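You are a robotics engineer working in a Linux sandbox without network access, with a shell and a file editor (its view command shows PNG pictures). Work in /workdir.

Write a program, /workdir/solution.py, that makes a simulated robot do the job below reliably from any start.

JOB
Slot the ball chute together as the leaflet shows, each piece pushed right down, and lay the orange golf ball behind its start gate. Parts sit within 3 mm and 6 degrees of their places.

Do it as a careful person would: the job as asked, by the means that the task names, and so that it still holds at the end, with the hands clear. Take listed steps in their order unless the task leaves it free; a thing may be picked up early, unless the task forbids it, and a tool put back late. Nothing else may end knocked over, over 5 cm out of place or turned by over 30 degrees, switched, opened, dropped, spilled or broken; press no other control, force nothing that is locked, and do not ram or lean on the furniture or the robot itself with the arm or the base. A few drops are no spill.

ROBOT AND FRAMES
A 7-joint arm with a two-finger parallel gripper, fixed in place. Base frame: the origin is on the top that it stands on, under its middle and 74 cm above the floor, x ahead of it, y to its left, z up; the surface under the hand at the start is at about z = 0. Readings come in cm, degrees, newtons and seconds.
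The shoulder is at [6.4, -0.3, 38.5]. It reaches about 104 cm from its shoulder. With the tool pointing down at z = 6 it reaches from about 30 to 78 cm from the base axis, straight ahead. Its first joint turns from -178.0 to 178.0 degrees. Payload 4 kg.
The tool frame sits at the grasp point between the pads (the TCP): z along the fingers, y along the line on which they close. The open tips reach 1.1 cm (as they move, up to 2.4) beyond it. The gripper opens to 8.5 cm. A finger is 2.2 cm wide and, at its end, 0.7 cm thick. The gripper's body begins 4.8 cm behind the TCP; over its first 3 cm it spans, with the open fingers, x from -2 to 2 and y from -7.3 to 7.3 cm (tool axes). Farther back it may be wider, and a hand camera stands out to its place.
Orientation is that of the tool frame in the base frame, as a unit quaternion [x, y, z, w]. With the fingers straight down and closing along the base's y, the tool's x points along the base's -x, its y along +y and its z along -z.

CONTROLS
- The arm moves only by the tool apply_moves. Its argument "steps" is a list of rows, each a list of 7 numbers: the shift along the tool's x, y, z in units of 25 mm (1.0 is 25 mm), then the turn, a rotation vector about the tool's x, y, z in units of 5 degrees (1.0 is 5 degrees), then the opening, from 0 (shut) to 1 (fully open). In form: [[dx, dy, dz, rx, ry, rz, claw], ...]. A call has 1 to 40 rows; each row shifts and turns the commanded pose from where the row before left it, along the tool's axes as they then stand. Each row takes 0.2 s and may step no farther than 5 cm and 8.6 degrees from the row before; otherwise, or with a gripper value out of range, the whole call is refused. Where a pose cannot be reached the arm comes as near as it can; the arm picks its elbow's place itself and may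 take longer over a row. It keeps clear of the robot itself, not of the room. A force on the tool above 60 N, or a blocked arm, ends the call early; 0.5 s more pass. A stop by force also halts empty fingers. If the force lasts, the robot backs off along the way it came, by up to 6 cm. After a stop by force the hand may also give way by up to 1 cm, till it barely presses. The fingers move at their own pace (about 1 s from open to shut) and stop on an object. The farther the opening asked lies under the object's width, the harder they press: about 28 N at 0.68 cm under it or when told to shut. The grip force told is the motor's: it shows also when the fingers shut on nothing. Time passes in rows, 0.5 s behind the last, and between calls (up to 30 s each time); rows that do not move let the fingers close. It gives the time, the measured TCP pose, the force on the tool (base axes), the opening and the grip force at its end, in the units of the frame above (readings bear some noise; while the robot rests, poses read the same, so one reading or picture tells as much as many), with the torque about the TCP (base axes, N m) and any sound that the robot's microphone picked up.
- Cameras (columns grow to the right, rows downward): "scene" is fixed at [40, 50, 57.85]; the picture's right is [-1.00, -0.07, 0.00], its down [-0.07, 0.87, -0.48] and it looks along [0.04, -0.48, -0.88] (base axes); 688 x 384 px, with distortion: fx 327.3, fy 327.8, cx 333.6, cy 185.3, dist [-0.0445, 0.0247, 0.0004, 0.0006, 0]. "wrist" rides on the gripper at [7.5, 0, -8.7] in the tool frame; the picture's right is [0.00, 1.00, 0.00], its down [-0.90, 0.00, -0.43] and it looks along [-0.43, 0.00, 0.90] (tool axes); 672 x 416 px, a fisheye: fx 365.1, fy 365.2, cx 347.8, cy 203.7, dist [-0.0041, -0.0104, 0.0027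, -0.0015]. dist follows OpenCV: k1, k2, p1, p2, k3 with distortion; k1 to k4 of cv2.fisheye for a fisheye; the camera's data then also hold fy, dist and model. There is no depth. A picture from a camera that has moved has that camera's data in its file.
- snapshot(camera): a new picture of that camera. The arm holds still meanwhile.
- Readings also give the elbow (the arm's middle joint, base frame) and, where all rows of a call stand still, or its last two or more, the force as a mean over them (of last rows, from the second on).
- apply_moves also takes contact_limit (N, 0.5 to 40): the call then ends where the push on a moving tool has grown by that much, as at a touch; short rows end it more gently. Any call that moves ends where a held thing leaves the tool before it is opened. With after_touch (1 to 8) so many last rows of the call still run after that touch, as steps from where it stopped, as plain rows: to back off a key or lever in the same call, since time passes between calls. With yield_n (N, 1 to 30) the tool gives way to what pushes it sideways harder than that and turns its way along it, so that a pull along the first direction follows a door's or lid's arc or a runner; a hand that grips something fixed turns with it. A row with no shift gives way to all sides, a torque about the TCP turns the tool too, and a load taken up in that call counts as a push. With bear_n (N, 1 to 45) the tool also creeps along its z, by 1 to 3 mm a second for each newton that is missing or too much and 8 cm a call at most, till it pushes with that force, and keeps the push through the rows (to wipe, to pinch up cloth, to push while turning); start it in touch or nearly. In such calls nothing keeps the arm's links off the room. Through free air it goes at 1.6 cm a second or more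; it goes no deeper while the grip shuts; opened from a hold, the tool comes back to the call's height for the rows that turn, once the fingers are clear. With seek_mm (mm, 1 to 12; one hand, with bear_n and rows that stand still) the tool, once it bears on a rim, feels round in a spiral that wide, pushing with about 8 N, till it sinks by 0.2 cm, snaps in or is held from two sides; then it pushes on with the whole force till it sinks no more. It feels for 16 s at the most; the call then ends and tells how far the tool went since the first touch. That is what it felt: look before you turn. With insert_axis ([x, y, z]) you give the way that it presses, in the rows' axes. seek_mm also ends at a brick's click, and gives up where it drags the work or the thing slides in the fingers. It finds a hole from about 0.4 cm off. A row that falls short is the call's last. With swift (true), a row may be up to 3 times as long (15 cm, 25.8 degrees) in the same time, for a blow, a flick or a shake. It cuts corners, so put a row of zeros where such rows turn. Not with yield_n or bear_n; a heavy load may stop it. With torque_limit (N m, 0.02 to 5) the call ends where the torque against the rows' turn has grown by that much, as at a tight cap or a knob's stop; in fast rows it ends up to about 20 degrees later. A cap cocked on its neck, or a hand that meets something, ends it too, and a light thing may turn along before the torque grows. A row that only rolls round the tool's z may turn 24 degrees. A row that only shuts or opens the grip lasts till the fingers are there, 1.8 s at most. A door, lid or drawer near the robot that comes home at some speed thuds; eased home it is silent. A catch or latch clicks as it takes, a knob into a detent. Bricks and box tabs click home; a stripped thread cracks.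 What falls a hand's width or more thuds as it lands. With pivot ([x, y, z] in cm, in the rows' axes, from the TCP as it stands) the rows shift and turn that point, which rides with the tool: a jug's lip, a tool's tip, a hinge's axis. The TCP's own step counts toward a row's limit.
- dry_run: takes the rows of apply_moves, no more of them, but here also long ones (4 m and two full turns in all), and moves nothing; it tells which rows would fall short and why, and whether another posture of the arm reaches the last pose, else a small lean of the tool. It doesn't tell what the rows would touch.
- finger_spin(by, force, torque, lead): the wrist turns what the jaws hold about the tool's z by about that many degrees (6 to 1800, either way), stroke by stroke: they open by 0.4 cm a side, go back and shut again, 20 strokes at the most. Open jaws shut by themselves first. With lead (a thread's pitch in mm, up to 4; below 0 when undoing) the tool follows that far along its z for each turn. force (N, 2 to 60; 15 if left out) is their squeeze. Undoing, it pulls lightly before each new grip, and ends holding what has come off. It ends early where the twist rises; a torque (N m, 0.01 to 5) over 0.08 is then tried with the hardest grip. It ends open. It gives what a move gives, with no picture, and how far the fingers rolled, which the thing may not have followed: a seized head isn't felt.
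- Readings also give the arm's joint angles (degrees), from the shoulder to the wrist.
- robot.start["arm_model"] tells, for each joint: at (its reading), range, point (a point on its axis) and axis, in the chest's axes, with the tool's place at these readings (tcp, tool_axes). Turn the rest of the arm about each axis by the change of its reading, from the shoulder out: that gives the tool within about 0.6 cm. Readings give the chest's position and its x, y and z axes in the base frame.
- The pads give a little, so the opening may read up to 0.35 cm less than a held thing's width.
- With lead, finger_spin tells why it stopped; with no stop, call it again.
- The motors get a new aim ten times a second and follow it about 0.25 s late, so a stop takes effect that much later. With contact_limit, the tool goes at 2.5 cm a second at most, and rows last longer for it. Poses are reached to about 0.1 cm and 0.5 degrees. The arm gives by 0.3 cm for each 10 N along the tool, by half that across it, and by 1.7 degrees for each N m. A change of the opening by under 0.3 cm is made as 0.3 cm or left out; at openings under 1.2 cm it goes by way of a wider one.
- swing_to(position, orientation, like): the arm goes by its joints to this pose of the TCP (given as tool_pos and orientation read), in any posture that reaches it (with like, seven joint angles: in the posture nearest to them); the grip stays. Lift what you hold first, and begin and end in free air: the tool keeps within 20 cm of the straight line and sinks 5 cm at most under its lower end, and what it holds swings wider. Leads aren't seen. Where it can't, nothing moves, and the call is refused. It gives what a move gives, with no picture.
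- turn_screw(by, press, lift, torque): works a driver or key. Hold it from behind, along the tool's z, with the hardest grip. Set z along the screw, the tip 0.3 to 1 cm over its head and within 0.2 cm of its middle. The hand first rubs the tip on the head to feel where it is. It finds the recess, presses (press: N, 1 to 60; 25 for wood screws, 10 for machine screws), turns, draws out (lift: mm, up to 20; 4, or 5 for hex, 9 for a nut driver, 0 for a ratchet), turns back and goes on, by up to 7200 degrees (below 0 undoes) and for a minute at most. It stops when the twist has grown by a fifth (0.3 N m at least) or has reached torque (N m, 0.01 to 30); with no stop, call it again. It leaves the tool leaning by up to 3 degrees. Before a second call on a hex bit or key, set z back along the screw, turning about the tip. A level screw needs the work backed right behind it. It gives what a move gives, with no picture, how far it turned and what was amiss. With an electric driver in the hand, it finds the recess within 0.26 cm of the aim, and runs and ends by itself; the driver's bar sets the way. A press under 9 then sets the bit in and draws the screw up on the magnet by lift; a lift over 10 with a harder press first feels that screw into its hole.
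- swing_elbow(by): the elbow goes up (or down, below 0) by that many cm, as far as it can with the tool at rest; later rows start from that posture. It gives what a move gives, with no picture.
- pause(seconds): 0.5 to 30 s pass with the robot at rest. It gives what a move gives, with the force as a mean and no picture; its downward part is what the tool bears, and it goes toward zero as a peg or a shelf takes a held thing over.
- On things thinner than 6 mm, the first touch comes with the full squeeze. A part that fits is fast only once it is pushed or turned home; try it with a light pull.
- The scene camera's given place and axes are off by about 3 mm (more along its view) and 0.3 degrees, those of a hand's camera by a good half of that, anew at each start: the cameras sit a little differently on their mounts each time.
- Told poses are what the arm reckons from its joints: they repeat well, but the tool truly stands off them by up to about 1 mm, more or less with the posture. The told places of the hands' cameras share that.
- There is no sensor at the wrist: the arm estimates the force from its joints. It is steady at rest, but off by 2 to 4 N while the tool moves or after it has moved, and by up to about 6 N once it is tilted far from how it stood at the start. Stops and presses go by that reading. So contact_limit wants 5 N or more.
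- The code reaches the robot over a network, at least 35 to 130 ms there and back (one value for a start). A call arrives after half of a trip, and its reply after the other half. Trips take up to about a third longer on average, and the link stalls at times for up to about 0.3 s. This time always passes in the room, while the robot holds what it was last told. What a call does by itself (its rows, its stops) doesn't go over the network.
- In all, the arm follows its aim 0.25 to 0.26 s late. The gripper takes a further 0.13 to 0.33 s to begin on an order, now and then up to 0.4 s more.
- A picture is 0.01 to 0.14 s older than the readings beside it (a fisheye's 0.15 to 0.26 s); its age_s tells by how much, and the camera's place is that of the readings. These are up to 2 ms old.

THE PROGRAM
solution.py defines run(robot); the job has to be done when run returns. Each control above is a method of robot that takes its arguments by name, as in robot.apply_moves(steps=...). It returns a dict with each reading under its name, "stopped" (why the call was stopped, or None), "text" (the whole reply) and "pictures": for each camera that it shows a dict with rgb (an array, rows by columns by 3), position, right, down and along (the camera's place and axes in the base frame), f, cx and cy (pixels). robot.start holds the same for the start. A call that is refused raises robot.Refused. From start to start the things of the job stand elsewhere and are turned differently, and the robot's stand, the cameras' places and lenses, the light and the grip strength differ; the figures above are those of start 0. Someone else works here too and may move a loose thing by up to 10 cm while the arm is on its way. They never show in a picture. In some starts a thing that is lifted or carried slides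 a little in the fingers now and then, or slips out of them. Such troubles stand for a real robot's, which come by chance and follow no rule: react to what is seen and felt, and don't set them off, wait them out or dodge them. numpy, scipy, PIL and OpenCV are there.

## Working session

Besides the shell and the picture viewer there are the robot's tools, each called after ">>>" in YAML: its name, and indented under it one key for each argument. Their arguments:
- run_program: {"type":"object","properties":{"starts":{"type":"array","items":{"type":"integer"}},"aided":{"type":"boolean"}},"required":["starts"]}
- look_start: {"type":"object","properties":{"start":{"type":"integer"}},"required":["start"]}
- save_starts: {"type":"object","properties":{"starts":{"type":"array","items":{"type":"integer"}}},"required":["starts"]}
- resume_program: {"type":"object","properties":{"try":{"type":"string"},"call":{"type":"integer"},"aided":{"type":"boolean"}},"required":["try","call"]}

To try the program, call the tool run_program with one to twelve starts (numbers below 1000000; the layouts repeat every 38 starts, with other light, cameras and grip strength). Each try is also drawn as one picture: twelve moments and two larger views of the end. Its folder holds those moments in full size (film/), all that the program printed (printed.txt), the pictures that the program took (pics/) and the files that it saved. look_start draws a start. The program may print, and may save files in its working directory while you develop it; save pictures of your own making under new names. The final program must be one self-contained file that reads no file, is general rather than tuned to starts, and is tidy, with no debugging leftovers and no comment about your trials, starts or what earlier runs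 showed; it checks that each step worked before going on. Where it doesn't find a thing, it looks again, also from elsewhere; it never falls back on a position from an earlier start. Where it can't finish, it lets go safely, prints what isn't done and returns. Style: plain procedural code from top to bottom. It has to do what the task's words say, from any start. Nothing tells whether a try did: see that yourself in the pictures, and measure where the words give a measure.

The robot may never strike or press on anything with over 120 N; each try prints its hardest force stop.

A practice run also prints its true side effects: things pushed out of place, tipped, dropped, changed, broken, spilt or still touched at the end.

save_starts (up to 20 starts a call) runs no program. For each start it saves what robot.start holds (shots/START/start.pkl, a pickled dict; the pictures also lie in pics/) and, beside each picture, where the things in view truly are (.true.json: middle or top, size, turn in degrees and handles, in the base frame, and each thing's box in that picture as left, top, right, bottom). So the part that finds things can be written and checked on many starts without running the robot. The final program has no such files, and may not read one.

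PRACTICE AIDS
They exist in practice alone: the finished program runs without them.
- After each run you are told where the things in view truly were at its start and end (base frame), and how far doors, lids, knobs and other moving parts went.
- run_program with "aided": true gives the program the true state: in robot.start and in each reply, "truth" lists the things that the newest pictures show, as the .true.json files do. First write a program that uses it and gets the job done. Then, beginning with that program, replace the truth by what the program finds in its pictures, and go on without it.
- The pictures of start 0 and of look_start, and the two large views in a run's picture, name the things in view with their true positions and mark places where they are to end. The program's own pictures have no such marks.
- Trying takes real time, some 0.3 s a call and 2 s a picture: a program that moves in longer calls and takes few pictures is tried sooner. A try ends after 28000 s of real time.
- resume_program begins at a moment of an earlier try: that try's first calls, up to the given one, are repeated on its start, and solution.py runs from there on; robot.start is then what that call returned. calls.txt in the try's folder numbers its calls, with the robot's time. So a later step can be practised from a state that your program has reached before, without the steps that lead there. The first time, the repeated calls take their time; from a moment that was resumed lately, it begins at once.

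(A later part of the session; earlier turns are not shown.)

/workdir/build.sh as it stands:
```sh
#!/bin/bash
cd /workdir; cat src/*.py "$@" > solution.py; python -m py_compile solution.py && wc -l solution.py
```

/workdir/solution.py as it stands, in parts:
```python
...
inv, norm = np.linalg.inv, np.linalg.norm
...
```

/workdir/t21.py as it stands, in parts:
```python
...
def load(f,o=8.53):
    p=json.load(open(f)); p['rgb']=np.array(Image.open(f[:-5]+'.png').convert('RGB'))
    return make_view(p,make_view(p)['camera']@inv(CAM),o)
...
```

View /tmp/m.png

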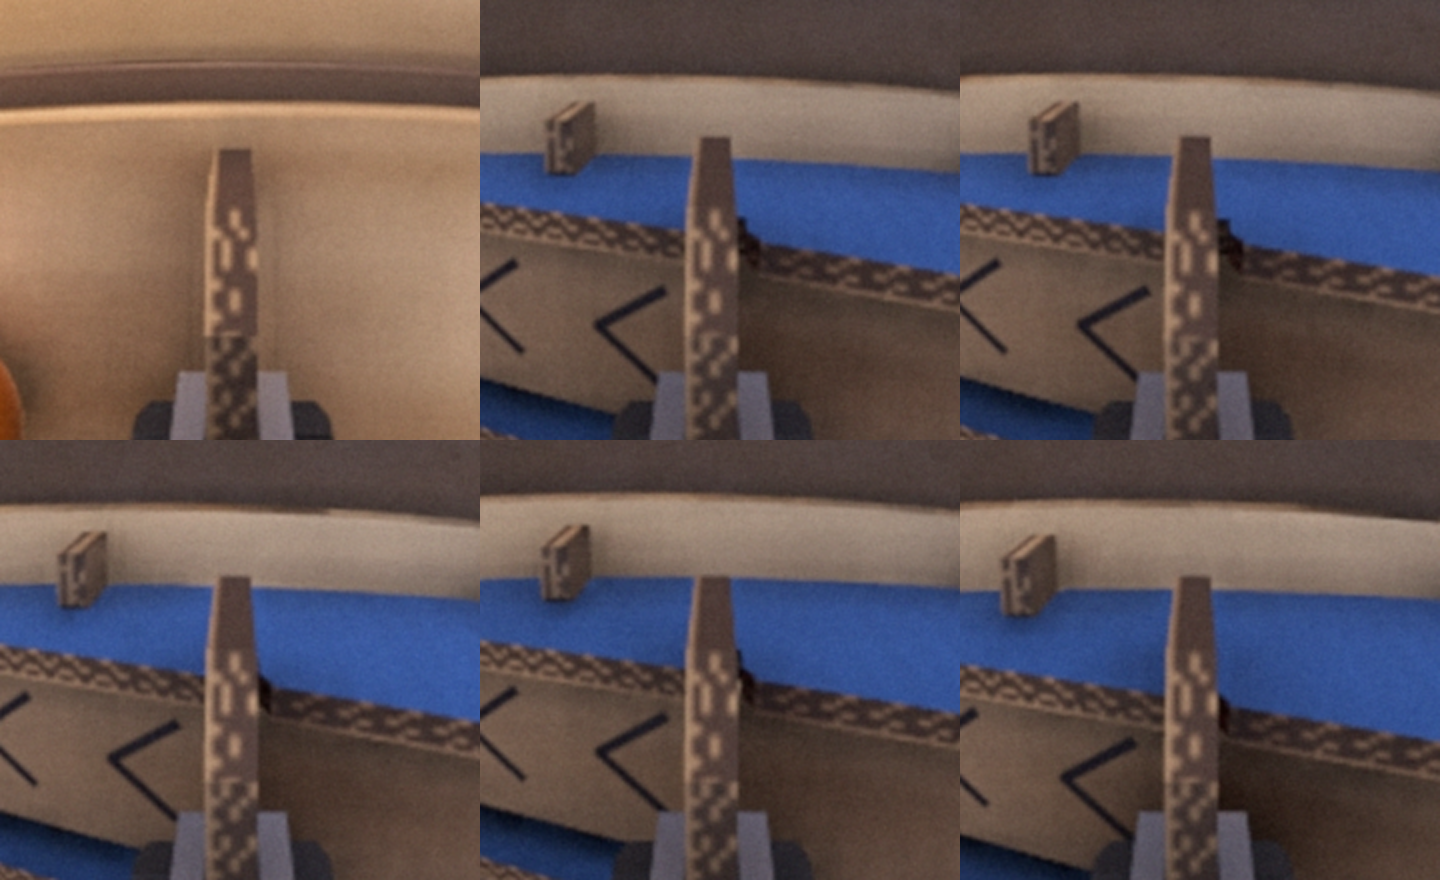

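```bash
cd /workdir && ./build.sh && cmp solution.py solution_034_clean.py && md5sum solution.py
```

```text
1411 solution.py
ef85a0783577072182a69d76b452200c  solution.py
```

>>> run_program:
  starts: [165,166,167,168,169,170,171,172,173,174,175,176]

```text
start 165: the program ran to its end; ended at 511 s after 426 calls; force stops 0; side effects: none; picture: runs/036_start165/film.png
truly, at the start (base frame, cm): tall brace middle [54.4, 4.9, 6.8], turned 135.0 degrees; short brace middle [58.7, 9.2, 3.2], turned 135.0 degrees; chute bed middle [69.7, 32.9, 2.3], turned -45.0 degrees; chute side middle [37.8, 1.1, 6.3], turned -45.0 degrees; chute side middle [41.4, 4.6, 6.3], turned -45.0 degrees; start gate middle [62.9, 13.4, 3.9], turned 135.0 degrees; orange golf ball middle [67.2, 17.7, 4.0], turned 45.0 degrees; ball chute leaflet middle [31.9, 37.5, 13.3], turned 51.0 degrees; chute base middle [50.6, 21.6, 1.5], turned 45.0 degrees; chute work board middle [54.5, 17.7, 1.3], turned 45.0 degrees
truly, at the end (base frame, cm): tall brace middle [44.5, 15.6, 7.0], turned 135.0 degrees; short brace middle [52.7, 23.6, 3.4], turned 136.0 degrees; chute bed middle [51.0, 21.7, 6.8], turned 44.0 degrees; chute side middle [52.8, 19.7, 7.7], turned 45.0 degrees; chute side middle [48.7, 23.7, 7.7], turned 44.0 degrees; start gate middle [50.1, 21.1, 9.5], turned 135.0 degrees; orange golf ball middle [48.3, 19.5, 10.6], turned 96.0 degrees; chute work board middle [54.5, 17.7, 1.3], turned 45.0 degrees; chute base middle [50.5, 21.6, 1.5], turned 45.0 degrees; ball chute leaflet middle [31.9, 37.5, 13.3], turned 51.0 degrees; green long-sleeved shirt middle [26.0, -12.0, 2.6], its own corners (two of the hem, then the upper outer ends) [[29.7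, -14.9, 0.3], [26.9, -18.3, 0.1], [19.9, -14.6, 1.6], [23.0, -3.9, 0.4]], the middle of its top edge [16.7, -16.6, 0.2], 17% lying open
The chute is slotted together and the ball lies behind its gate.

start 166: the program ran to its end; ended at 517 s after 433 calls; force stops 0; side effects: none; picture: runs/036_start166/film.png
truly, at the start (base frame, cm): tall brace middle [35.0, 47.0, 6.8], turned -180.0 degrees; short brace middle [35.0, 53.0, 3.2], turned -180.0 degrees; chute bed middle [26.0, 77.5, 2.3], turned 0.0 degrees; chute side middle [26.0, 32.5, 6.3], turned 0.0 degrees; chute side middle [26.0, 37.5, 6.3], turned 0.0 degrees; start gate middle [35.0, 59.0, 3.9], turned -180.0 degrees; orange golf ball middle [35.0, 65.0, 4.0], turned 90.0 degrees; ball chute leaflet middle [-0.7, 53.5, 13.3], turned 91.0 degrees; chute base middle [20.5, 56.0, 1.5], turned 90.0 degrees
truly, at the end (base frame, cm): tall brace middle [20.5, 47.5, 7.0], turned -179.0 degrees; short brace middle [20.5, 59.0, 3.3], turned -179.0 degrees; chute bed middle [20.4, 56.5, 6.8], turned 90.0 degrees; chute side middle [23.3, 56.3, 7.7], turned 90.0 degrees; chute side middle [17.7, 56.3, 7.7], turned 90.0 degrees; start gate middle [20.5, 55.4, 9.5], turned -179.0 degrees; orange golf ball middle [20.5, 53.0, 10.6], turned 139.0 degrees; chute work board middle [26.0, 56.0, 1.3], turned 90.0 degrees; chute base middle [20.5, 56.0, 1.5], turned 90.0 degrees; ball chute leaflet middle [-0.7, 53.5, 13.3], turned 91.0 degrees; green long-sleeved shirt middle [26.9, 14.9, 2.6], its own corners (two of the hem, then the upper outer ends) [[31.5, 15.5, 0.3], [32.0, 11.1, 0.1], [24.4, 8.8, 1.6], [19.0, 18.5, 0.4]], the middle of its top edge [23.6, 5.1, 0.2], 17%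 lying open
The chute is slotted together and the ball lies behind its gate.

start 167: the program ran to its end; ended at 541 s after 469 calls; force stops 0; side effects: none; picture: runs/036_start167/film.png
truly, at the start (base frame, cm): tall brace middle [35.0, 42.0, 6.8], turned -180.0 degrees; short brace middle [35.0, 48.0, 3.2], turned 180.0 degrees; chute bed middle [26.0, 72.5, 2.3], turned 0.0 degrees; chute side middle [26.0, 27.5, 6.3], turned 0.0 degrees; chute side middle [26.0, 32.5, 6.3], turned 0.0 degrees; start gate middle [35.0, 54.0, 3.9], turned 180.0 degrees; orange golf ball middle [35.0, 60.0, 4.0], turned 90.0 degrees; ball chute leaflet middle [-4.3, 49.7, 13.3], turned 86.0 degrees; chute base middle [20.5, 51.0, 1.5], turned 90.0 degrees; chute work board middle [26.0, 51.0, 1.3], turned 90.0 degrees
truly, at the end (base frame, cm): tall brace middle [20.5, 42.4, 7.0], turned -179.0 degrees; short brace middle [20.6, 53.9, 3.3], turned -179.0 degrees; chute bed middle [20.6, 51.3, 6.8], turned 89.0 degrees; chute side middle [23.4, 51.2, 7.7], turned 90.0 degrees; chute side middle [17.7, 51.1, 7.7], turned 90.0 degrees; start gate middle [20.5, 50.2, 9.5], turned -179.0 degrees; orange golf ball middle [20.4, 47.9, 10.6], turned 141.0 degrees; chute work board middle [26.0, 51.0, 1.3], turned 90.0 degrees; chute base middle [20.5, 50.9, 1.5], turned 90.0 degrees; ball chute leaflet middle [-4.3, 49.7, 13.3], turned 86.0 degrees; green long-sleeved shirt middle [26.9, 9.9, 2.6], its own corners (two of the hem, then the upper outer ends) [[31.5, 10.5, 0.3], [32.0, 6.1, 0.1], [24.4, 3.8, 1.6], [19.0, 13.5, 0.4]], the middle of its top edge [23.6, 0.1, 0.2], 17% lying open
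first side: it slipped out of the fingers
The chute is slotted together and the ball lies behind its gate.

start 168: the program ran to its end; ended at 513 s after 410 calls; force stops 0; side effects: none; picture: runs/036_start168/film.png
truly, at the start (base frame, cm): tall brace middle [40.0, 32.0, 6.8], turned -180.0 degrees; short brace middle [40.0, 38.0, 3.2], turned -180.0 degrees; chute bed middle [31.0, 62.5, 2.3], turned 0.0 degrees; chute side middle [31.0, 17.5, 6.3], turned 0.0 degrees; chute side middle [31.0, 22.5, 6.3], turned 0.0 degrees; start gate middle [40.0, 44.0, 3.9], turned -180.0 degrees; orange golf ball middle [40.0, 50.0, 4.0], turned 90.0 degrees; chute work board middle [31.0, 41.0, 1.3], turned 90.0 degrees; chute base middle [25.5, 41.0, 1.5], turned 90.0 degrees; ball chute leaflet middle [3.9, 45.5, 13.3], turned 93.0 degrees
truly, at the end (base frame, cm): tall brace middle [25.5, 32.5, 7.0], turned -180.0 degrees; short brace middle [25.6, 44.0, 3.3], turned -179.0 degrees; chute bed middle [25.5, 41.4, 6.8], turned 90.0 degrees; chute side middle [28.4, 41.3, 7.7], turned 90.0 degrees; chute side middle [22.7, 41.2, 7.7], turned 90.0 degrees; start gate middle [25.5, 40.3, 9.6], turned -180.0 degrees; orange golf ball middle [25.4, 38.0, 10.6], turned 140.0 degrees; chute work board middle [31.0, 41.0, 1.3], turned 90.0 degrees; chute base middle [25.5, 41.0, 1.5], turned 90.0 degrees; ball chute leaflet middle [3.9, 45.5, 13.3], turned 93.0 degrees; green long-sleeved shirt middle [31.9, -0.1, 2.6], its own corners (two of the hem, then the upper outer ends) [[36.5, 0.5, 0.3], [37.0, -3.9, 0.1], [29.4, -6.2, 1.6], [24.0, 3.5, 0.4]], the middle of its top edge [28.6, -9.9, 0.2], 17% lying open
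The chute is slotted together and the ball lies behind its gate.

start 169: the program ran to its end; ended at 499 s after 423 calls; force stops 0; side effects: none; picture: runs/036_start169/film.png
truly, at the start (base frame, cm): tall brace middle [30.0, 42.0, 6.8], turned -180.0 degrees; short brace middle [30.0, 48.0, 3.2], turned 180.0 degrees; chute bed middle [21.0, 72.5, 2.3], turned 0.0 degrees; chute side middle [21.0, 27.5, 6.3], turned 0.0 degrees; chute side middle [21.0, 32.5, 6.3], turned 0.0 degrees; start gate middle [30.0, 54.0, 3.9], turned 180.0 degrees; orange golf ball middle [30.0, 60.0, 4.0], turned 90.0 degrees; ball chute leaflet middle [-8.8, 50.3, 13.3], turned 92.0 degrees; chute base middle [15.5, 51.0, 1.5], turned 90.0 degrees; chute work board middle [21.0, 51.0, 1.3], turned 90.0 degrees
truly, at the end (base frame, cm): tall brace middle [15.5, 42.5, 7.0], turned 180.0 degrees; short brace middle [15.5, 54.0, 3.3], turned 180.0 degrees; chute bed middle [15.4, 51.5, 6.8], turned 90.0 degrees; chute side middle [18.3, 51.3, 7.7], turned 90.0 degrees; chute side middle [12.7, 51.3, 7.7], turned 90.0 degrees; start gate middle [15.4, 50.4, 9.6], turned 180.0 degrees; orange golf ball middle [15.6, 48.0, 10.6], turned 90.0 degrees; chute work board middle [21.0, 51.0, 1.3], turned 90.0 degrees; chute base middle [15.5, 51.0, 1.5], turned 90.0 degrees; ball chute leaflet middle [-8.8, 50.3, 13.3], turned 92.0 degrees; green long-sleeved shirt middle [21.9, 9.9, 2.6], its own corners (two of the hem, then the upper outer ends) [[26.5, 10.5, 0.3], [27.0, 6.1, 0.1], [19.4, 3.8, 1.6], [14.0, 13.5, 0.4]], the middle of its top edge [18.6, 0.1, 0.2], 17% lying open
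The chute is slotted together and the ball lies behind its gate.

start 170: the program ran to its end; ended at 523 s after 431 calls; force stops 0; side effects: none; picture: runs/036_start170/film.png
truly, at the start (base frame, cm): tall brace middle [40.0, 32.0, 6.8], turned -180.0 degrees; short brace middle [40.0, 38.0, 3.2], turned -180.0 degrees; chute bed middle [31.0, 62.5, 2.3], turned 0.0 degrees; chute side middle [31.0, 17.5, 6.3], turned 0.0 degrees; chute side middle [31.0, 22.5, 6.3], turned 0.0 degrees; start gate middle [40.0, 44.0, 3.9], turned -180.0 degrees; orange golf ball middle [40.0, 50.0, 4.0], turned 90.0 degrees; green long-sleeved shirt middle [31.9, -0.1, 2.6], its own corners (two of the hem, then the upper outer ends) [[36.5, 0.5, 0.3], [37.0, -3.9, 0.1], [29.4, -6.2, 1.6], [24.0, 3.5, 0.4]], the middle of its top edge [28.6, -9.9, 0.2], 17% lying open
truly, at the end (base frame, cm): tall brace middle [25.5, 32.5, 7.0], turned -180.0 degrees; short brace middle [25.6, 44.0, 3.3], turned -180.0 degrees; chute bed middle [25.7, 41.5, 6.8], turned 89.0 degrees; chute side middle [28.4, 41.3, 7.7], turned 90.0 degrees; chute side middle [22.7, 41.3, 7.7], turned 89.0 degrees; start gate middle [25.5, 40.3, 9.5], turned -180.0 degrees; orange golf ball middle [25.5, 38.0, 10.6], turned 141.0 degrees; chute work board middle [31.0, 41.0, 1.3], turned 90.0 degrees; chute base middle [25.5, 41.0, 1.5], turned 90.0 degrees; ball chute leaflet middle [1.3, 44.8, 13.3], turned 97.0 degrees; green long-sleeved shirt middle [31.9, -0.1, 2.6], its own corners (two of the hem, then the upper outer ends) [[36.5, 0.5, 0.3], [37.0, -3.9, 0.1], [29.4, -6.2, 1.6], [24.0, 3.5, 0.4]], the middle of its top edge [28.6, -9.9, 0.2], 17% lying open
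The chute is slotted together and the ball lies behind its gate.

start 171: the program ran to its end; ended at 483 s after 407 calls; force stops 0; side effects: none; picture: runs/036_start171/film.png
truly, at the start (base frame, cm): tall brace middle [35.0, 37.0, 6.8], turned -180.0 degrees; short brace middle [35.0, 43.0, 3.2], turned -180.0 degrees; chute bed middle [26.0, 67.5, 2.3], turned 0.0 degrees; chute side middle [26.0, 22.5, 6.3], turned 0.0 degrees; chute side middle [26.0, 27.5, 6.3], turned 0.0 degrees; start gate middle [35.0, 49.0, 3.9], turned -180.0 degrees; orange golf ball middle [35.0, 55.0, 4.0], turned 90.0 degrees; ball chute leaflet middle [-2.1, 49.5, 13.3], turned 95.0 degrees; chute base middle [20.5, 46.0, 1.5], turned 90.0 degrees; chute work board middle [26.0, 46.0, 1.3], turned 90.0 degrees
truly, at the end (base frame, cm): tall brace middle [20.5, 37.6, 7.0], turned -179.0 degrees; short brace middle [20.5, 49.1, 3.4], turned -179.0 degrees; chute bed middle [20.5, 46.5, 6.8], turned 90.0 degrees; chute side middle [23.3, 46.4, 7.7], turned 90.0 degrees; chute side middle [17.7, 46.3, 7.7], turned 90.0 degrees; start gate middle [20.5, 45.4, 9.5], turned -179.0 degrees; orange golf ball middle [20.5, 43.0, 10.6], turned 141.0 degrees; chute work board middle [26.0, 46.0, 1.3], turned 90.0 degrees; chute base middle [20.5, 46.1, 1.5], turned 90.0 degrees; ball chute leaflet middle [-2.1, 49.5, 13.3], turned 95.0 degrees; green long-sleeved shirt middle [26.9, 4.9, 2.6], its own corners (two of the hem, then the upper outer ends) [[31.5, 5.5, 0.3], [32.0, 1.1, 0.1], [24.4, -1.2, 1.6], [19.0, 8.5, 0.4]], the middle of its top edge [23.6, -4.9, 0.2], 17% lying open
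The chute is slotted together and the ball lies behind its gate.

start 172: the program ran to its end; ended at 481 s after 399 calls; force stops 0; side effects: none; picture: runs/036_start172/film.png
truly, at the start (base frame, cm): tall brace middle [35.0, 37.0, 6.8], turned -180.0 degrees; short brace middle [35.0, 43.0, 3.2], turned -180.0 degrees; chute bed middle [26.0, 67.5, 2.3], turned 0.0 degrees; chute side middle [26.0, 22.5, 6.3], turned 0.0 degrees; chute side middle [26.0, 27.5, 6.3], turned 0.0 degrees; start gate middle [35.0, 49.0, 3.9], turned -180.0 degrees; orange golf ball middle [35.0, 55.0, 4.0], turned 90.0 degrees; chute base middle [20.5, 46.0, 1.5], turned 90.0 degrees; ball chute leaflet middle [-3.2, 45.7, 13.3], turned 92.0 degrees; chute work board middle [26.0, 46.0, 1.3], turned 90.0 degrees
truly, at the end (base frame, cm): tall brace middle [20.5, 37.5, 7.0], turned -179.0 degrees; short brace middle [20.5, 49.0, 3.4], turned -179.0 degrees; chute bed middle [20.5, 46.5, 6.8], turned 90.0 degrees; chute side middle [23.4, 46.3, 7.7], turned 90.0 degrees; chute side middle [17.7, 46.3, 7.7], turned 90.0 degrees; start gate middle [20.5, 45.4, 9.5], turned -179.0 degrees; orange golf ball middle [20.5, 43.0, 10.6], turned 141.0 degrees; chute work board middle [26.0, 46.0, 1.3], turned 90.0 degrees; chute base middle [20.5, 46.1, 1.5], turned 90.0 degrees; ball chute leaflet middle [-3.2, 45.7, 13.3], turned 92.0 degrees; green long-sleeved shirt middle [26.9, 4.9, 2.6], its own corners (two of the hem, then the upper outer ends) [[31.5, 5.5, 0.3], [32.0, 1.1, 0.1], [24.4, -1.2, 1.6], [19.0, 8.5, 0.4]], the middle of its top edge [23.6, -4.9, 0.2], 17% lying open
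The chute is slotted together and the ball lies behind its gate.

start 173: the program ran to its end; ended at 482 s after 417 calls; force stops 0; side effects: none; picture: runs/036_start173/film.png
truly, at the start (base frame, cm): tall brace middle [35.0, 47.0, 6.8], turned -180.0 degrees; short brace middle [35.0, 53.0, 3.2], turned -180.0 degrees; chute bed middle [26.0, 77.5, 2.3], turned 0.0 degrees; chute side middle [26.0, 32.5, 6.3], turned 0.0 degrees; chute side middle [26.0, 37.5, 6.3], turned 0.0 degrees; start gate middle [35.0, 59.0, 3.9], turned -180.0 degrees; orange golf ball middle [35.0, 65.0, 4.0], turned 90.0 degrees; ball chute leaflet middle [-4.6, 58.6, 13.3], turned 84.0 degrees; chute base middle [20.5, 56.0, 1.5], turned 90.0 degrees
truly, at the end (base frame, cm): tall brace middle [20.4, 47.4, 7.0], turned -180.0 degrees; short brace middle [20.5, 58.9, 3.4], turned -180.0 degrees; chute bed middle [20.6, 56.3, 6.8], turned 89.0 degrees; chute side middle [23.3, 56.2, 7.7], turned 90.0 degrees; chute side middle [17.6, 56.1, 7.7], turned 90.0 degrees; start gate middle [20.4, 55.2, 9.6], turned -180.0 degrees; orange golf ball middle [20.5, 52.9, 10.6], turned 141.0 degrees; chute work board middle [26.0, 56.0, 1.3], turned 90.0 degrees; chute base middle [20.5, 55.9, 1.5], turned 90.0 degrees; ball chute leaflet middle [-4.6, 58.6, 13.3], turned 84.0 degrees; green long-sleeved shirt middle [26.9, 14.9, 2.6], its own corners (two of the hem, then the upper outer ends) [[31.5, 15.5, 0.3], [32.0, 11.1, 0.1], [24.4, 8.8, 1.6], [19.0, 18.5, 0.4]], the middle of its top edge [23.6, 5.1, 0.2], 17% lying open
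The chute is slotted together and the ball lies behind its gate.

start 174: the program ran to its end; ended at 487 s after 412 calls; force stops 0; side effects: none; picture: runs/036_start174/film.png
truly, at the start (base frame, cm): tall brace middle [40.0, 37.0, 6.8], turned -180.0 degrees; short brace middle [40.0, 43.0, 3.2], turned -180.0 degrees; chute bed middle [31.0, 67.5, 2.3], turned 0.0 degrees; chute side middle [31.0, 22.5, 6.3], turned 0.0 degrees; chute side middle [31.0, 27.5, 6.3], turned 0.0 degrees; start gate middle [40.0, 49.0, 3.9], turned -180.0 degrees; orange golf ball middle [40.0, 55.0, 4.0], turned 90.0 degrees; ball chute leaflet middle [4.2, 50.4, 13.3], turned 91.0 degrees; chute base middle [25.5, 46.0, 1.5], turned 90.0 degrees; chute work board middle [31.0, 46.0, 1.3], turned 90.0 degrees
truly, at the end (base frame, cm): tall brace middle [25.5, 37.5, 7.0], turned -179.0 degrees; short brace middle [25.6, 49.0, 3.4], turned -179.0 degrees; chute bed middle [25.5, 46.4, 6.8], turned 90.0 degrees; chute side middle [28.4, 46.3, 7.7], turned 90.0 degrees; chute side middle [22.7, 46.2, 7.7], turned 90.0 degrees; start gate middle [25.5, 45.3, 9.5], turned -179.0 degrees; orange golf ball middle [25.5, 42.9, 10.6], turned 141.0 degrees; chute work board middle [31.0, 46.0, 1.3], turned 90.0 degrees; chute base middle [25.5, 46.0, 1.5], turned 90.0 degrees; ball chute leaflet middle [4.2, 50.4, 13.3], turned 91.0 degrees; green long-sleeved shirt middle [31.9, 4.9, 2.6], its own corners (two of the hem, then the upper outer ends) [[36.5, 5.5, 0.3], [37.0, 1.1, 0.1], [29.4, -1.2, 1.6], [24.0, 8.5, 0.4]], the middle of its top edge [28.6, -4.9, 0.2], 17% lying open
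The chute is slotted together and the ball lies behind its gate.

start 175: the program ran to its end; ended at 517 s after 437 calls; force stops 0; side effects: none; picture: runs/036_start175/film.png
truly, at the start (base frame, cm): tall brace middle [35.0, 42.0, 6.8], turned -180.0 degrees; short brace middle [35.0, 48.0, 3.2], turned 180.0 degrees; chute bed middle [26.0, 72.5, 2.3], turned 0.0 degrees; chute side middle [26.0, 27.5, 6.3], turned 0.0 degrees; chute side middle [26.0, 32.5, 6.3], turned 0.0 degrees; start gate middle [35.0, 54.0, 3.9], turned 180.0 degrees; orange golf ball middle [35.0, 60.0, 4.0], turned 90.0 degrees; ball chute leaflet middle [-3.4, 50.5, 13.3], turned 90.0 degrees; chute base middle [20.5, 51.0, 1.5], turned 90.0 degrees
truly, at the end (base frame, cm): tall brace middle [20.5, 42.5, 7.0], turned -179.0 degrees; short brace middle [20.5, 54.0, 3.4], turned -179.0 degrees; chute bed middle [20.6, 51.5, 6.8], turned 90.0 degrees; chute side middle [23.3, 51.3, 7.7], turned 90.0 degrees; chute side middle [17.6, 51.3, 7.7], turned 90.0 degrees; start gate middle [20.4, 50.3, 9.5], turned -179.0 degrees; orange golf ball middle [20.5, 48.0, 10.6], turned 140.0 degrees; chute work board middle [26.0, 51.0, 1.3], turned 90.0 degrees; chute base middle [20.5, 51.0, 1.5], turned 90.0 degrees; ball chute leaflet middle [-3.4, 50.5, 13.3], turned 90.0 degrees; green long-sleeved shirt middle [26.9, 9.9, 2.6], its own corners (two of the hem, then the upper outer ends) [[31.5, 10.5, 0.3], [32.0, 6.1, 0.1], [24.4, 3.8, 1.6], [19.0, 13.5, 0.4]], the middle of its top edge [23.6, 0.1, 0.2], 17% lying open
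The chute is slotted together and the ball lies behind its gate.

start 176: the program ran to its end; ended at 521 s after 422 calls; force stops 0; side effects: none; picture: runs/036_start176/film.png
truly, at the start (base frame, cm): tall brace middle [54.4, 12.0, 6.8], turned 135.0 degrees; short brace middle [58.7, 16.3, 3.2], turned 135.0 degrees; chute bed middle [69.7, 39.9, 2.3], turned -45.0 degrees; chute side middle [37.8, 8.1, 6.3], turned -45.0 degrees; chute side middle [41.4, 11.7, 6.3], turned -45.0 degrees; start gate middle [62.9, 20.5, 3.9], turned 135.0 degrees; orange golf ball middle [67.2, 24.7, 4.0], turned 45.0 degrees; chute work board middle [54.5, 24.7, 1.3], turned 45.0 degrees; chute base middle [50.6, 28.6, 1.5], turned 45.0 degrees
truly, at the end (base frame, cm): tall brace middle [44.5, 22.6, 7.0], turned 135.0 degrees; short brace middle [52.6, 30.7, 3.4], turned 135.0 degrees; chute bed middle [50.9, 28.8, 6.8], turned 44.0 degrees; chute side middle [52.7, 26.8, 7.7], turned 45.0 degrees; chute side middle [48.6, 30.8, 7.7], turned 45.0 degrees; start gate middle [50.0, 28.2, 9.5], turned 135.0 degrees; orange golf ball middle [48.4, 26.4, 10.6], turned 95.0 degrees; chute work board middle [54.5, 24.7, 1.3], turned 45.0 degrees; chute base middle [50.5, 28.6, 1.5], turned 45.0 degrees; ball chute leaflet middle [32.1, 43.0, 13.3], turned 52.0 degrees; green long-sleeved shirt middle [26.0, -5.0, 2.6], its own corners (two of the hem, then the upper outer ends) [[29.7, -7.8, 0.3], [26.9, -11.3, 0.1], [19.9, -7.5, 1.6], [23.0, 3.2, 0.4]], the middle of its top edge [16.7, -9.5, 0.2], 17% lying open
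The chute is slotted together and the ball lies behind its gate.
```

```bash
cd /workdir && python - <<'EOF'
s=open('t19.py').read()
new='''RUN='036'
D={
165:((50.5,21.6,45),[(44.5,15.6,7.0),(52.7,23.6,3.4),(51.0,21.7,6.8),(52.8,19.7,7.7),(48.7,23.7,7.7),(50.1,21.1,9.5),(48.3,19.5,10.6)]),
166:((20.5,56.0,90),[(20.5,47.5,7.0),(20.5,59.0,3.3),(20.4,56.5,6.8),(23.3,56.3,7.7),(17.7,56.3,7.7),(20.5,55.4,9.5),(20.5,53.0,10.6)]),
167:((20.5,50.9,90),[(20.5,42.4,7.0),(20.6,53.9,3.3),(20.6,51.3,6.8),(23.4,51.2,7.7),(17.7,51.1,7.7),(20.5,50.2,9.5),(20.4,47.9,10.6)]),
168:((25.5,41.0,90),[(25.5,32.5,7.0),(25.6,44.0,3.3),(25.5,41.4,6.8),(28.4,41.3,7.7),(22.7,41.2,7.7),(25.5,40.3,9.6),(25.4,38.0,10.6)]),
169:((15.5,51.0,90),[(15.5,42.5,7.0),(15.5,54.0,3.3),(15.4,51.5,6.8),(18.3,51.3,7.7),(12.7,51.3,7.7),(15.4,50.4,9.6),(15.6,48.0,10.6)]),
170:((25.5,41.0,90),[(25.5,32.5,7.0),(25.6,44.0,3.3),(25.7,41.5,6.8),(28.4,41.3,7.7),(22.7,41.3,7.7),(25.5,40.3,9.5),(25.5,38.0,10.6)]),
171:((20.5,46.1,90),[(20.5,37.6,7.0),(20.5,49.1,3.4),(20.5,46.5,6.8),(23.3,46.4,7.7),(17.7,46.3,7.7),(20.5,45.4,9.5),(20.5,43.0,10.6)]),
172:((20.5,46.1,90),[(20.5,37.5,7.0),(20.5,49.0,3.4),(20.5,46.5,6.8),(23.4,46.3,7.7),(17.7,46.3,7.7),(20.5,45.4,9.5),(20.5,43.0,10.6)]),
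173:((20.5,55.9,90),[(20.4,47.4,7.0),(20.5,58.9,3.4),(20.6,56.3,6.8),(23.3,56.2,7.7),(17.6,56.1,7.7),(20.4,55.2,9.6),(20.5,52.9,10.6)]),
174:((25.5,46.0,90),[(25.5,37.5,7.0),(25.6,49.0,3.4),(25.5,46.4,6.8),(28.4,46.3,7.7),(22.7,46.2,7.7),(25.5,45.3,9.5),(25.5,42.9,10.6)]),
175:((20.5,51.0,90),[(20.5,42.5,7.0),(20.5,54.0,3.4),(20.6,51.5,6.8),(23.3,51.3,7.7),(17.6,51.3,7.7),(20.4,50.3,9.5),(20.5,48.0,10.6)]),
176:((50.5,28.6,45),[(44.5,22.6,7.0),(52.6,30.7,3.4),(50.9,28.8,6.8),(52.7,26.8,7.7),(48.6,30.8,7.7),(50.0,28.2,9.5),(48.4,26.4,10.6)])}
'''
open('t19.py','w').write(s[:s.index("RUN=")]+new+s[s.index("G=np"):])
import cv2,glob,numpy as np
F=sorted(glob.glob('runs/036_start167/pics/*_wrist.png'))
ims=[]
for f in F[38:56]+F[-3:]:
    im=cv2.resize(cv2.imread(f),(224,139),interpolation=cv2.INTER_AREA); cv2.putText(im,f.split('/')[-1][:3],(3,14),0,.5,(0,255,255),2); ims.append(im)
cv2.imwrite('/tmp/m.png',np.vstack([np.hstack(ims[i:i+7]) for i in range(0,21,7)]))
EOF
python t19.py; python t20.py | cut -c1-50; for d in runs/036_*; do echo -n "${d: -3}:$(ls $d/pics/*_wrist.png | wc -l) "; done; echo; cmp solution.py runs/036_start176/solution.py && cmp solution.py runs/034_start153/solution.py && echo "final file = tested file"; python -m pyflakes solution.py 2>&1 | head -3
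```

```text
165 [0.1 1.5 2.8 1.2 1.  1.6 0.9]
166 [0.  0.5 1.4 0.7 0.7 1.8 1. ]
167 [0.  1.1 1.  0.7 0.7 0.8 1.4]
168 [0.  1.1 0.  0.7 0.7 1.3 1.4]
169 [0.  0.5 1.4 0.7 0.7 2.3 1.4]
170 [0.  1.1 2.2 0.7 0.7 0.8 1. ]
171 [0.  0.5 0.  0.7 0.7 0.8 0. ]
172 [1.  1.1 0.  0.7 0.7 0.8 0. ]
173 [1.  0.5 1.  0.7 0.7 1.6 1. ]
174 [0.  1.1 0.  0.7 0.7 0.8 0. ]
175 [0.  0.5 1.4 0.7 0.7 1.3 1. ]
176 [0.1 0.6 1.4 0.4 0.6 1.6 0.9]
165 gate turn [0.12 5.14 0.74] total 5.19 sup 0.77
166 gate turn [0.17 5.18 0.65] total 5.22 sup 0.92
167 gate turn [0.10 4.89 0.89] total 4.97 sup 0.91
168 gate turn [0.12 5.26 0.43] total 5.28 sup 0.86
169 gate turn [-0.14  5.28  0.20] total 5.28 sup 0
170 gate turn [0.10 5.17 0.10] total 5.17 sup 0.92
171 gate turn [0.05 5.29 0.69] total 5.33 sup 0.93
172 gate turn [0.35 5.02 0.82] total 5.09 sup 0.89
173 gate turn [0.47 5.49 0.47] total 5.53 sup 0.9 
174 gate turn [0.27 5.14 0.64] total 5.19 sup 0.89
175 gate turn [0.47 5.47 0.87] total 5.56 sup 0.9 
176 gate turn [0.45 5.31 0.61] total 5.37 sup 0.84
165:76 166:76 167:86 168:76 169:76 170:76 171:76 172:76 173:76 174:76 175:78 176:76 
final file = tested file
python3.13: No module named pyflakes
```

View /tmp/m.png

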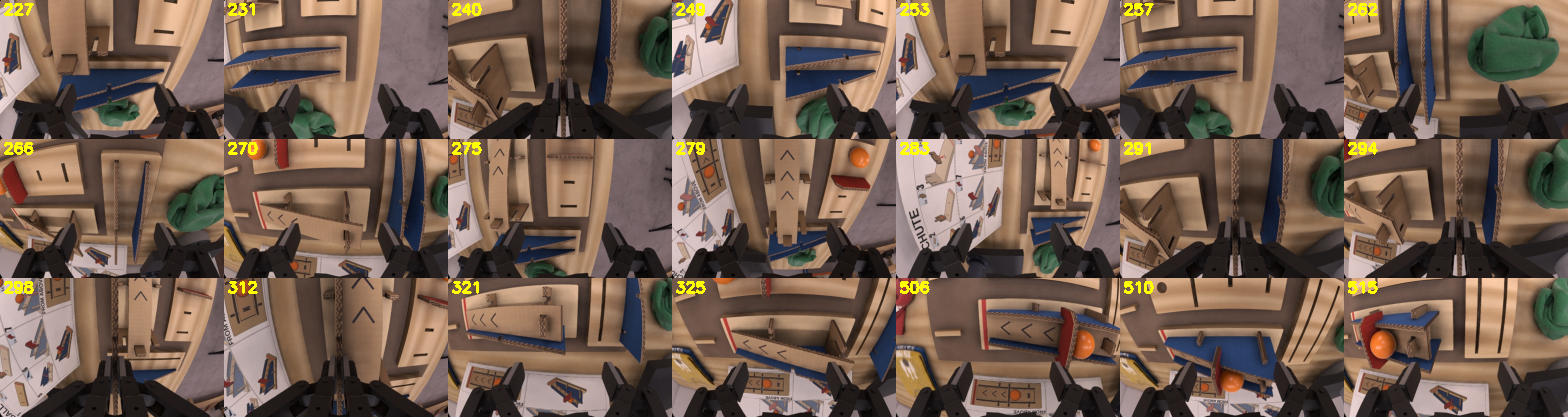

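```bash
cd /workdir && python - <<'EOF'
import json,glob,numpy as np
for run,(bx,by,t) in (('034_start159',(50.6,21.6,45)),('036_start175',(20.5,51,90))):
    c,s=np.cos(np.radians(t)),np.sin(np.radians(t)); P=[]
    for f in sorted(glob.glob(f'runs/{run}/pics/*_wrist.json')):
        p=np.array(json.load(open(f))['position'])-(bx,by,0); P.append((f[-14:-11],np.array([c*p[0]+s*p[1],-s*p[0]+c*p[1],p[2]])))
    for k in range(len(P)-2):
        if np.linalg.norm(P[k][1]-P[k+2][1])<0.6: print(run,'picture no.',k,[(n,p.round(1).tolist()) for n,p in P[k:k+4]])
EOF
md5sum solution.py
```

```text
ef85a0783577072182a69d76b452200c  solution.py
```

```bash
cd /workdir && python - <<'EOF'
import json,glob,numpy as np
def seq(run,bx,by,t):
    c,s=np.cos(np.radians(t)),np.sin(np.radians(t)); P=[]
    for f in sorted(glob.glob(f'runs/{run}/pics/*_wrist.json')):
        p=np.array(json.load(open(f))['position'])-(bx,by,0); P.append((f[-14:-11],np.array([c*p[0]+s*p[1],-s*p[0]+c*p[1],p[2]])))
    return P
for a in (('034_start159',50.6,21.6,45),('036_start175',20.5,51,90)):
    P=seq(*a); d=[np.linalg.norm(P[k][1]-P[k+2][1])+np.linalg.norm(P[k+1][1]-P[k+3][1]) for k in range(len(P)-3)]; k=int(np.argmin(d))
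    print(a[0],k,[(n,p.round(1).tolist()) for n,p in P[k:k+4]])
EOF
```

```text
034_start159 42 [('260', [5.4, 4.9, 29.3]), ('275', [5.4, 3.0, 22.2]), ('280', [3.9, 4.9, 30.9]), ('295', [4.1, 2.7, 20.1])]
036_start175 52 [('327', [7.0, -0.9, 29.4]), ('338', [6.8, -2.8, 21.0]), ('342', [5.5, -0.8, 31.7]), ('360', [5.8, -3.1, 19.0])]
```

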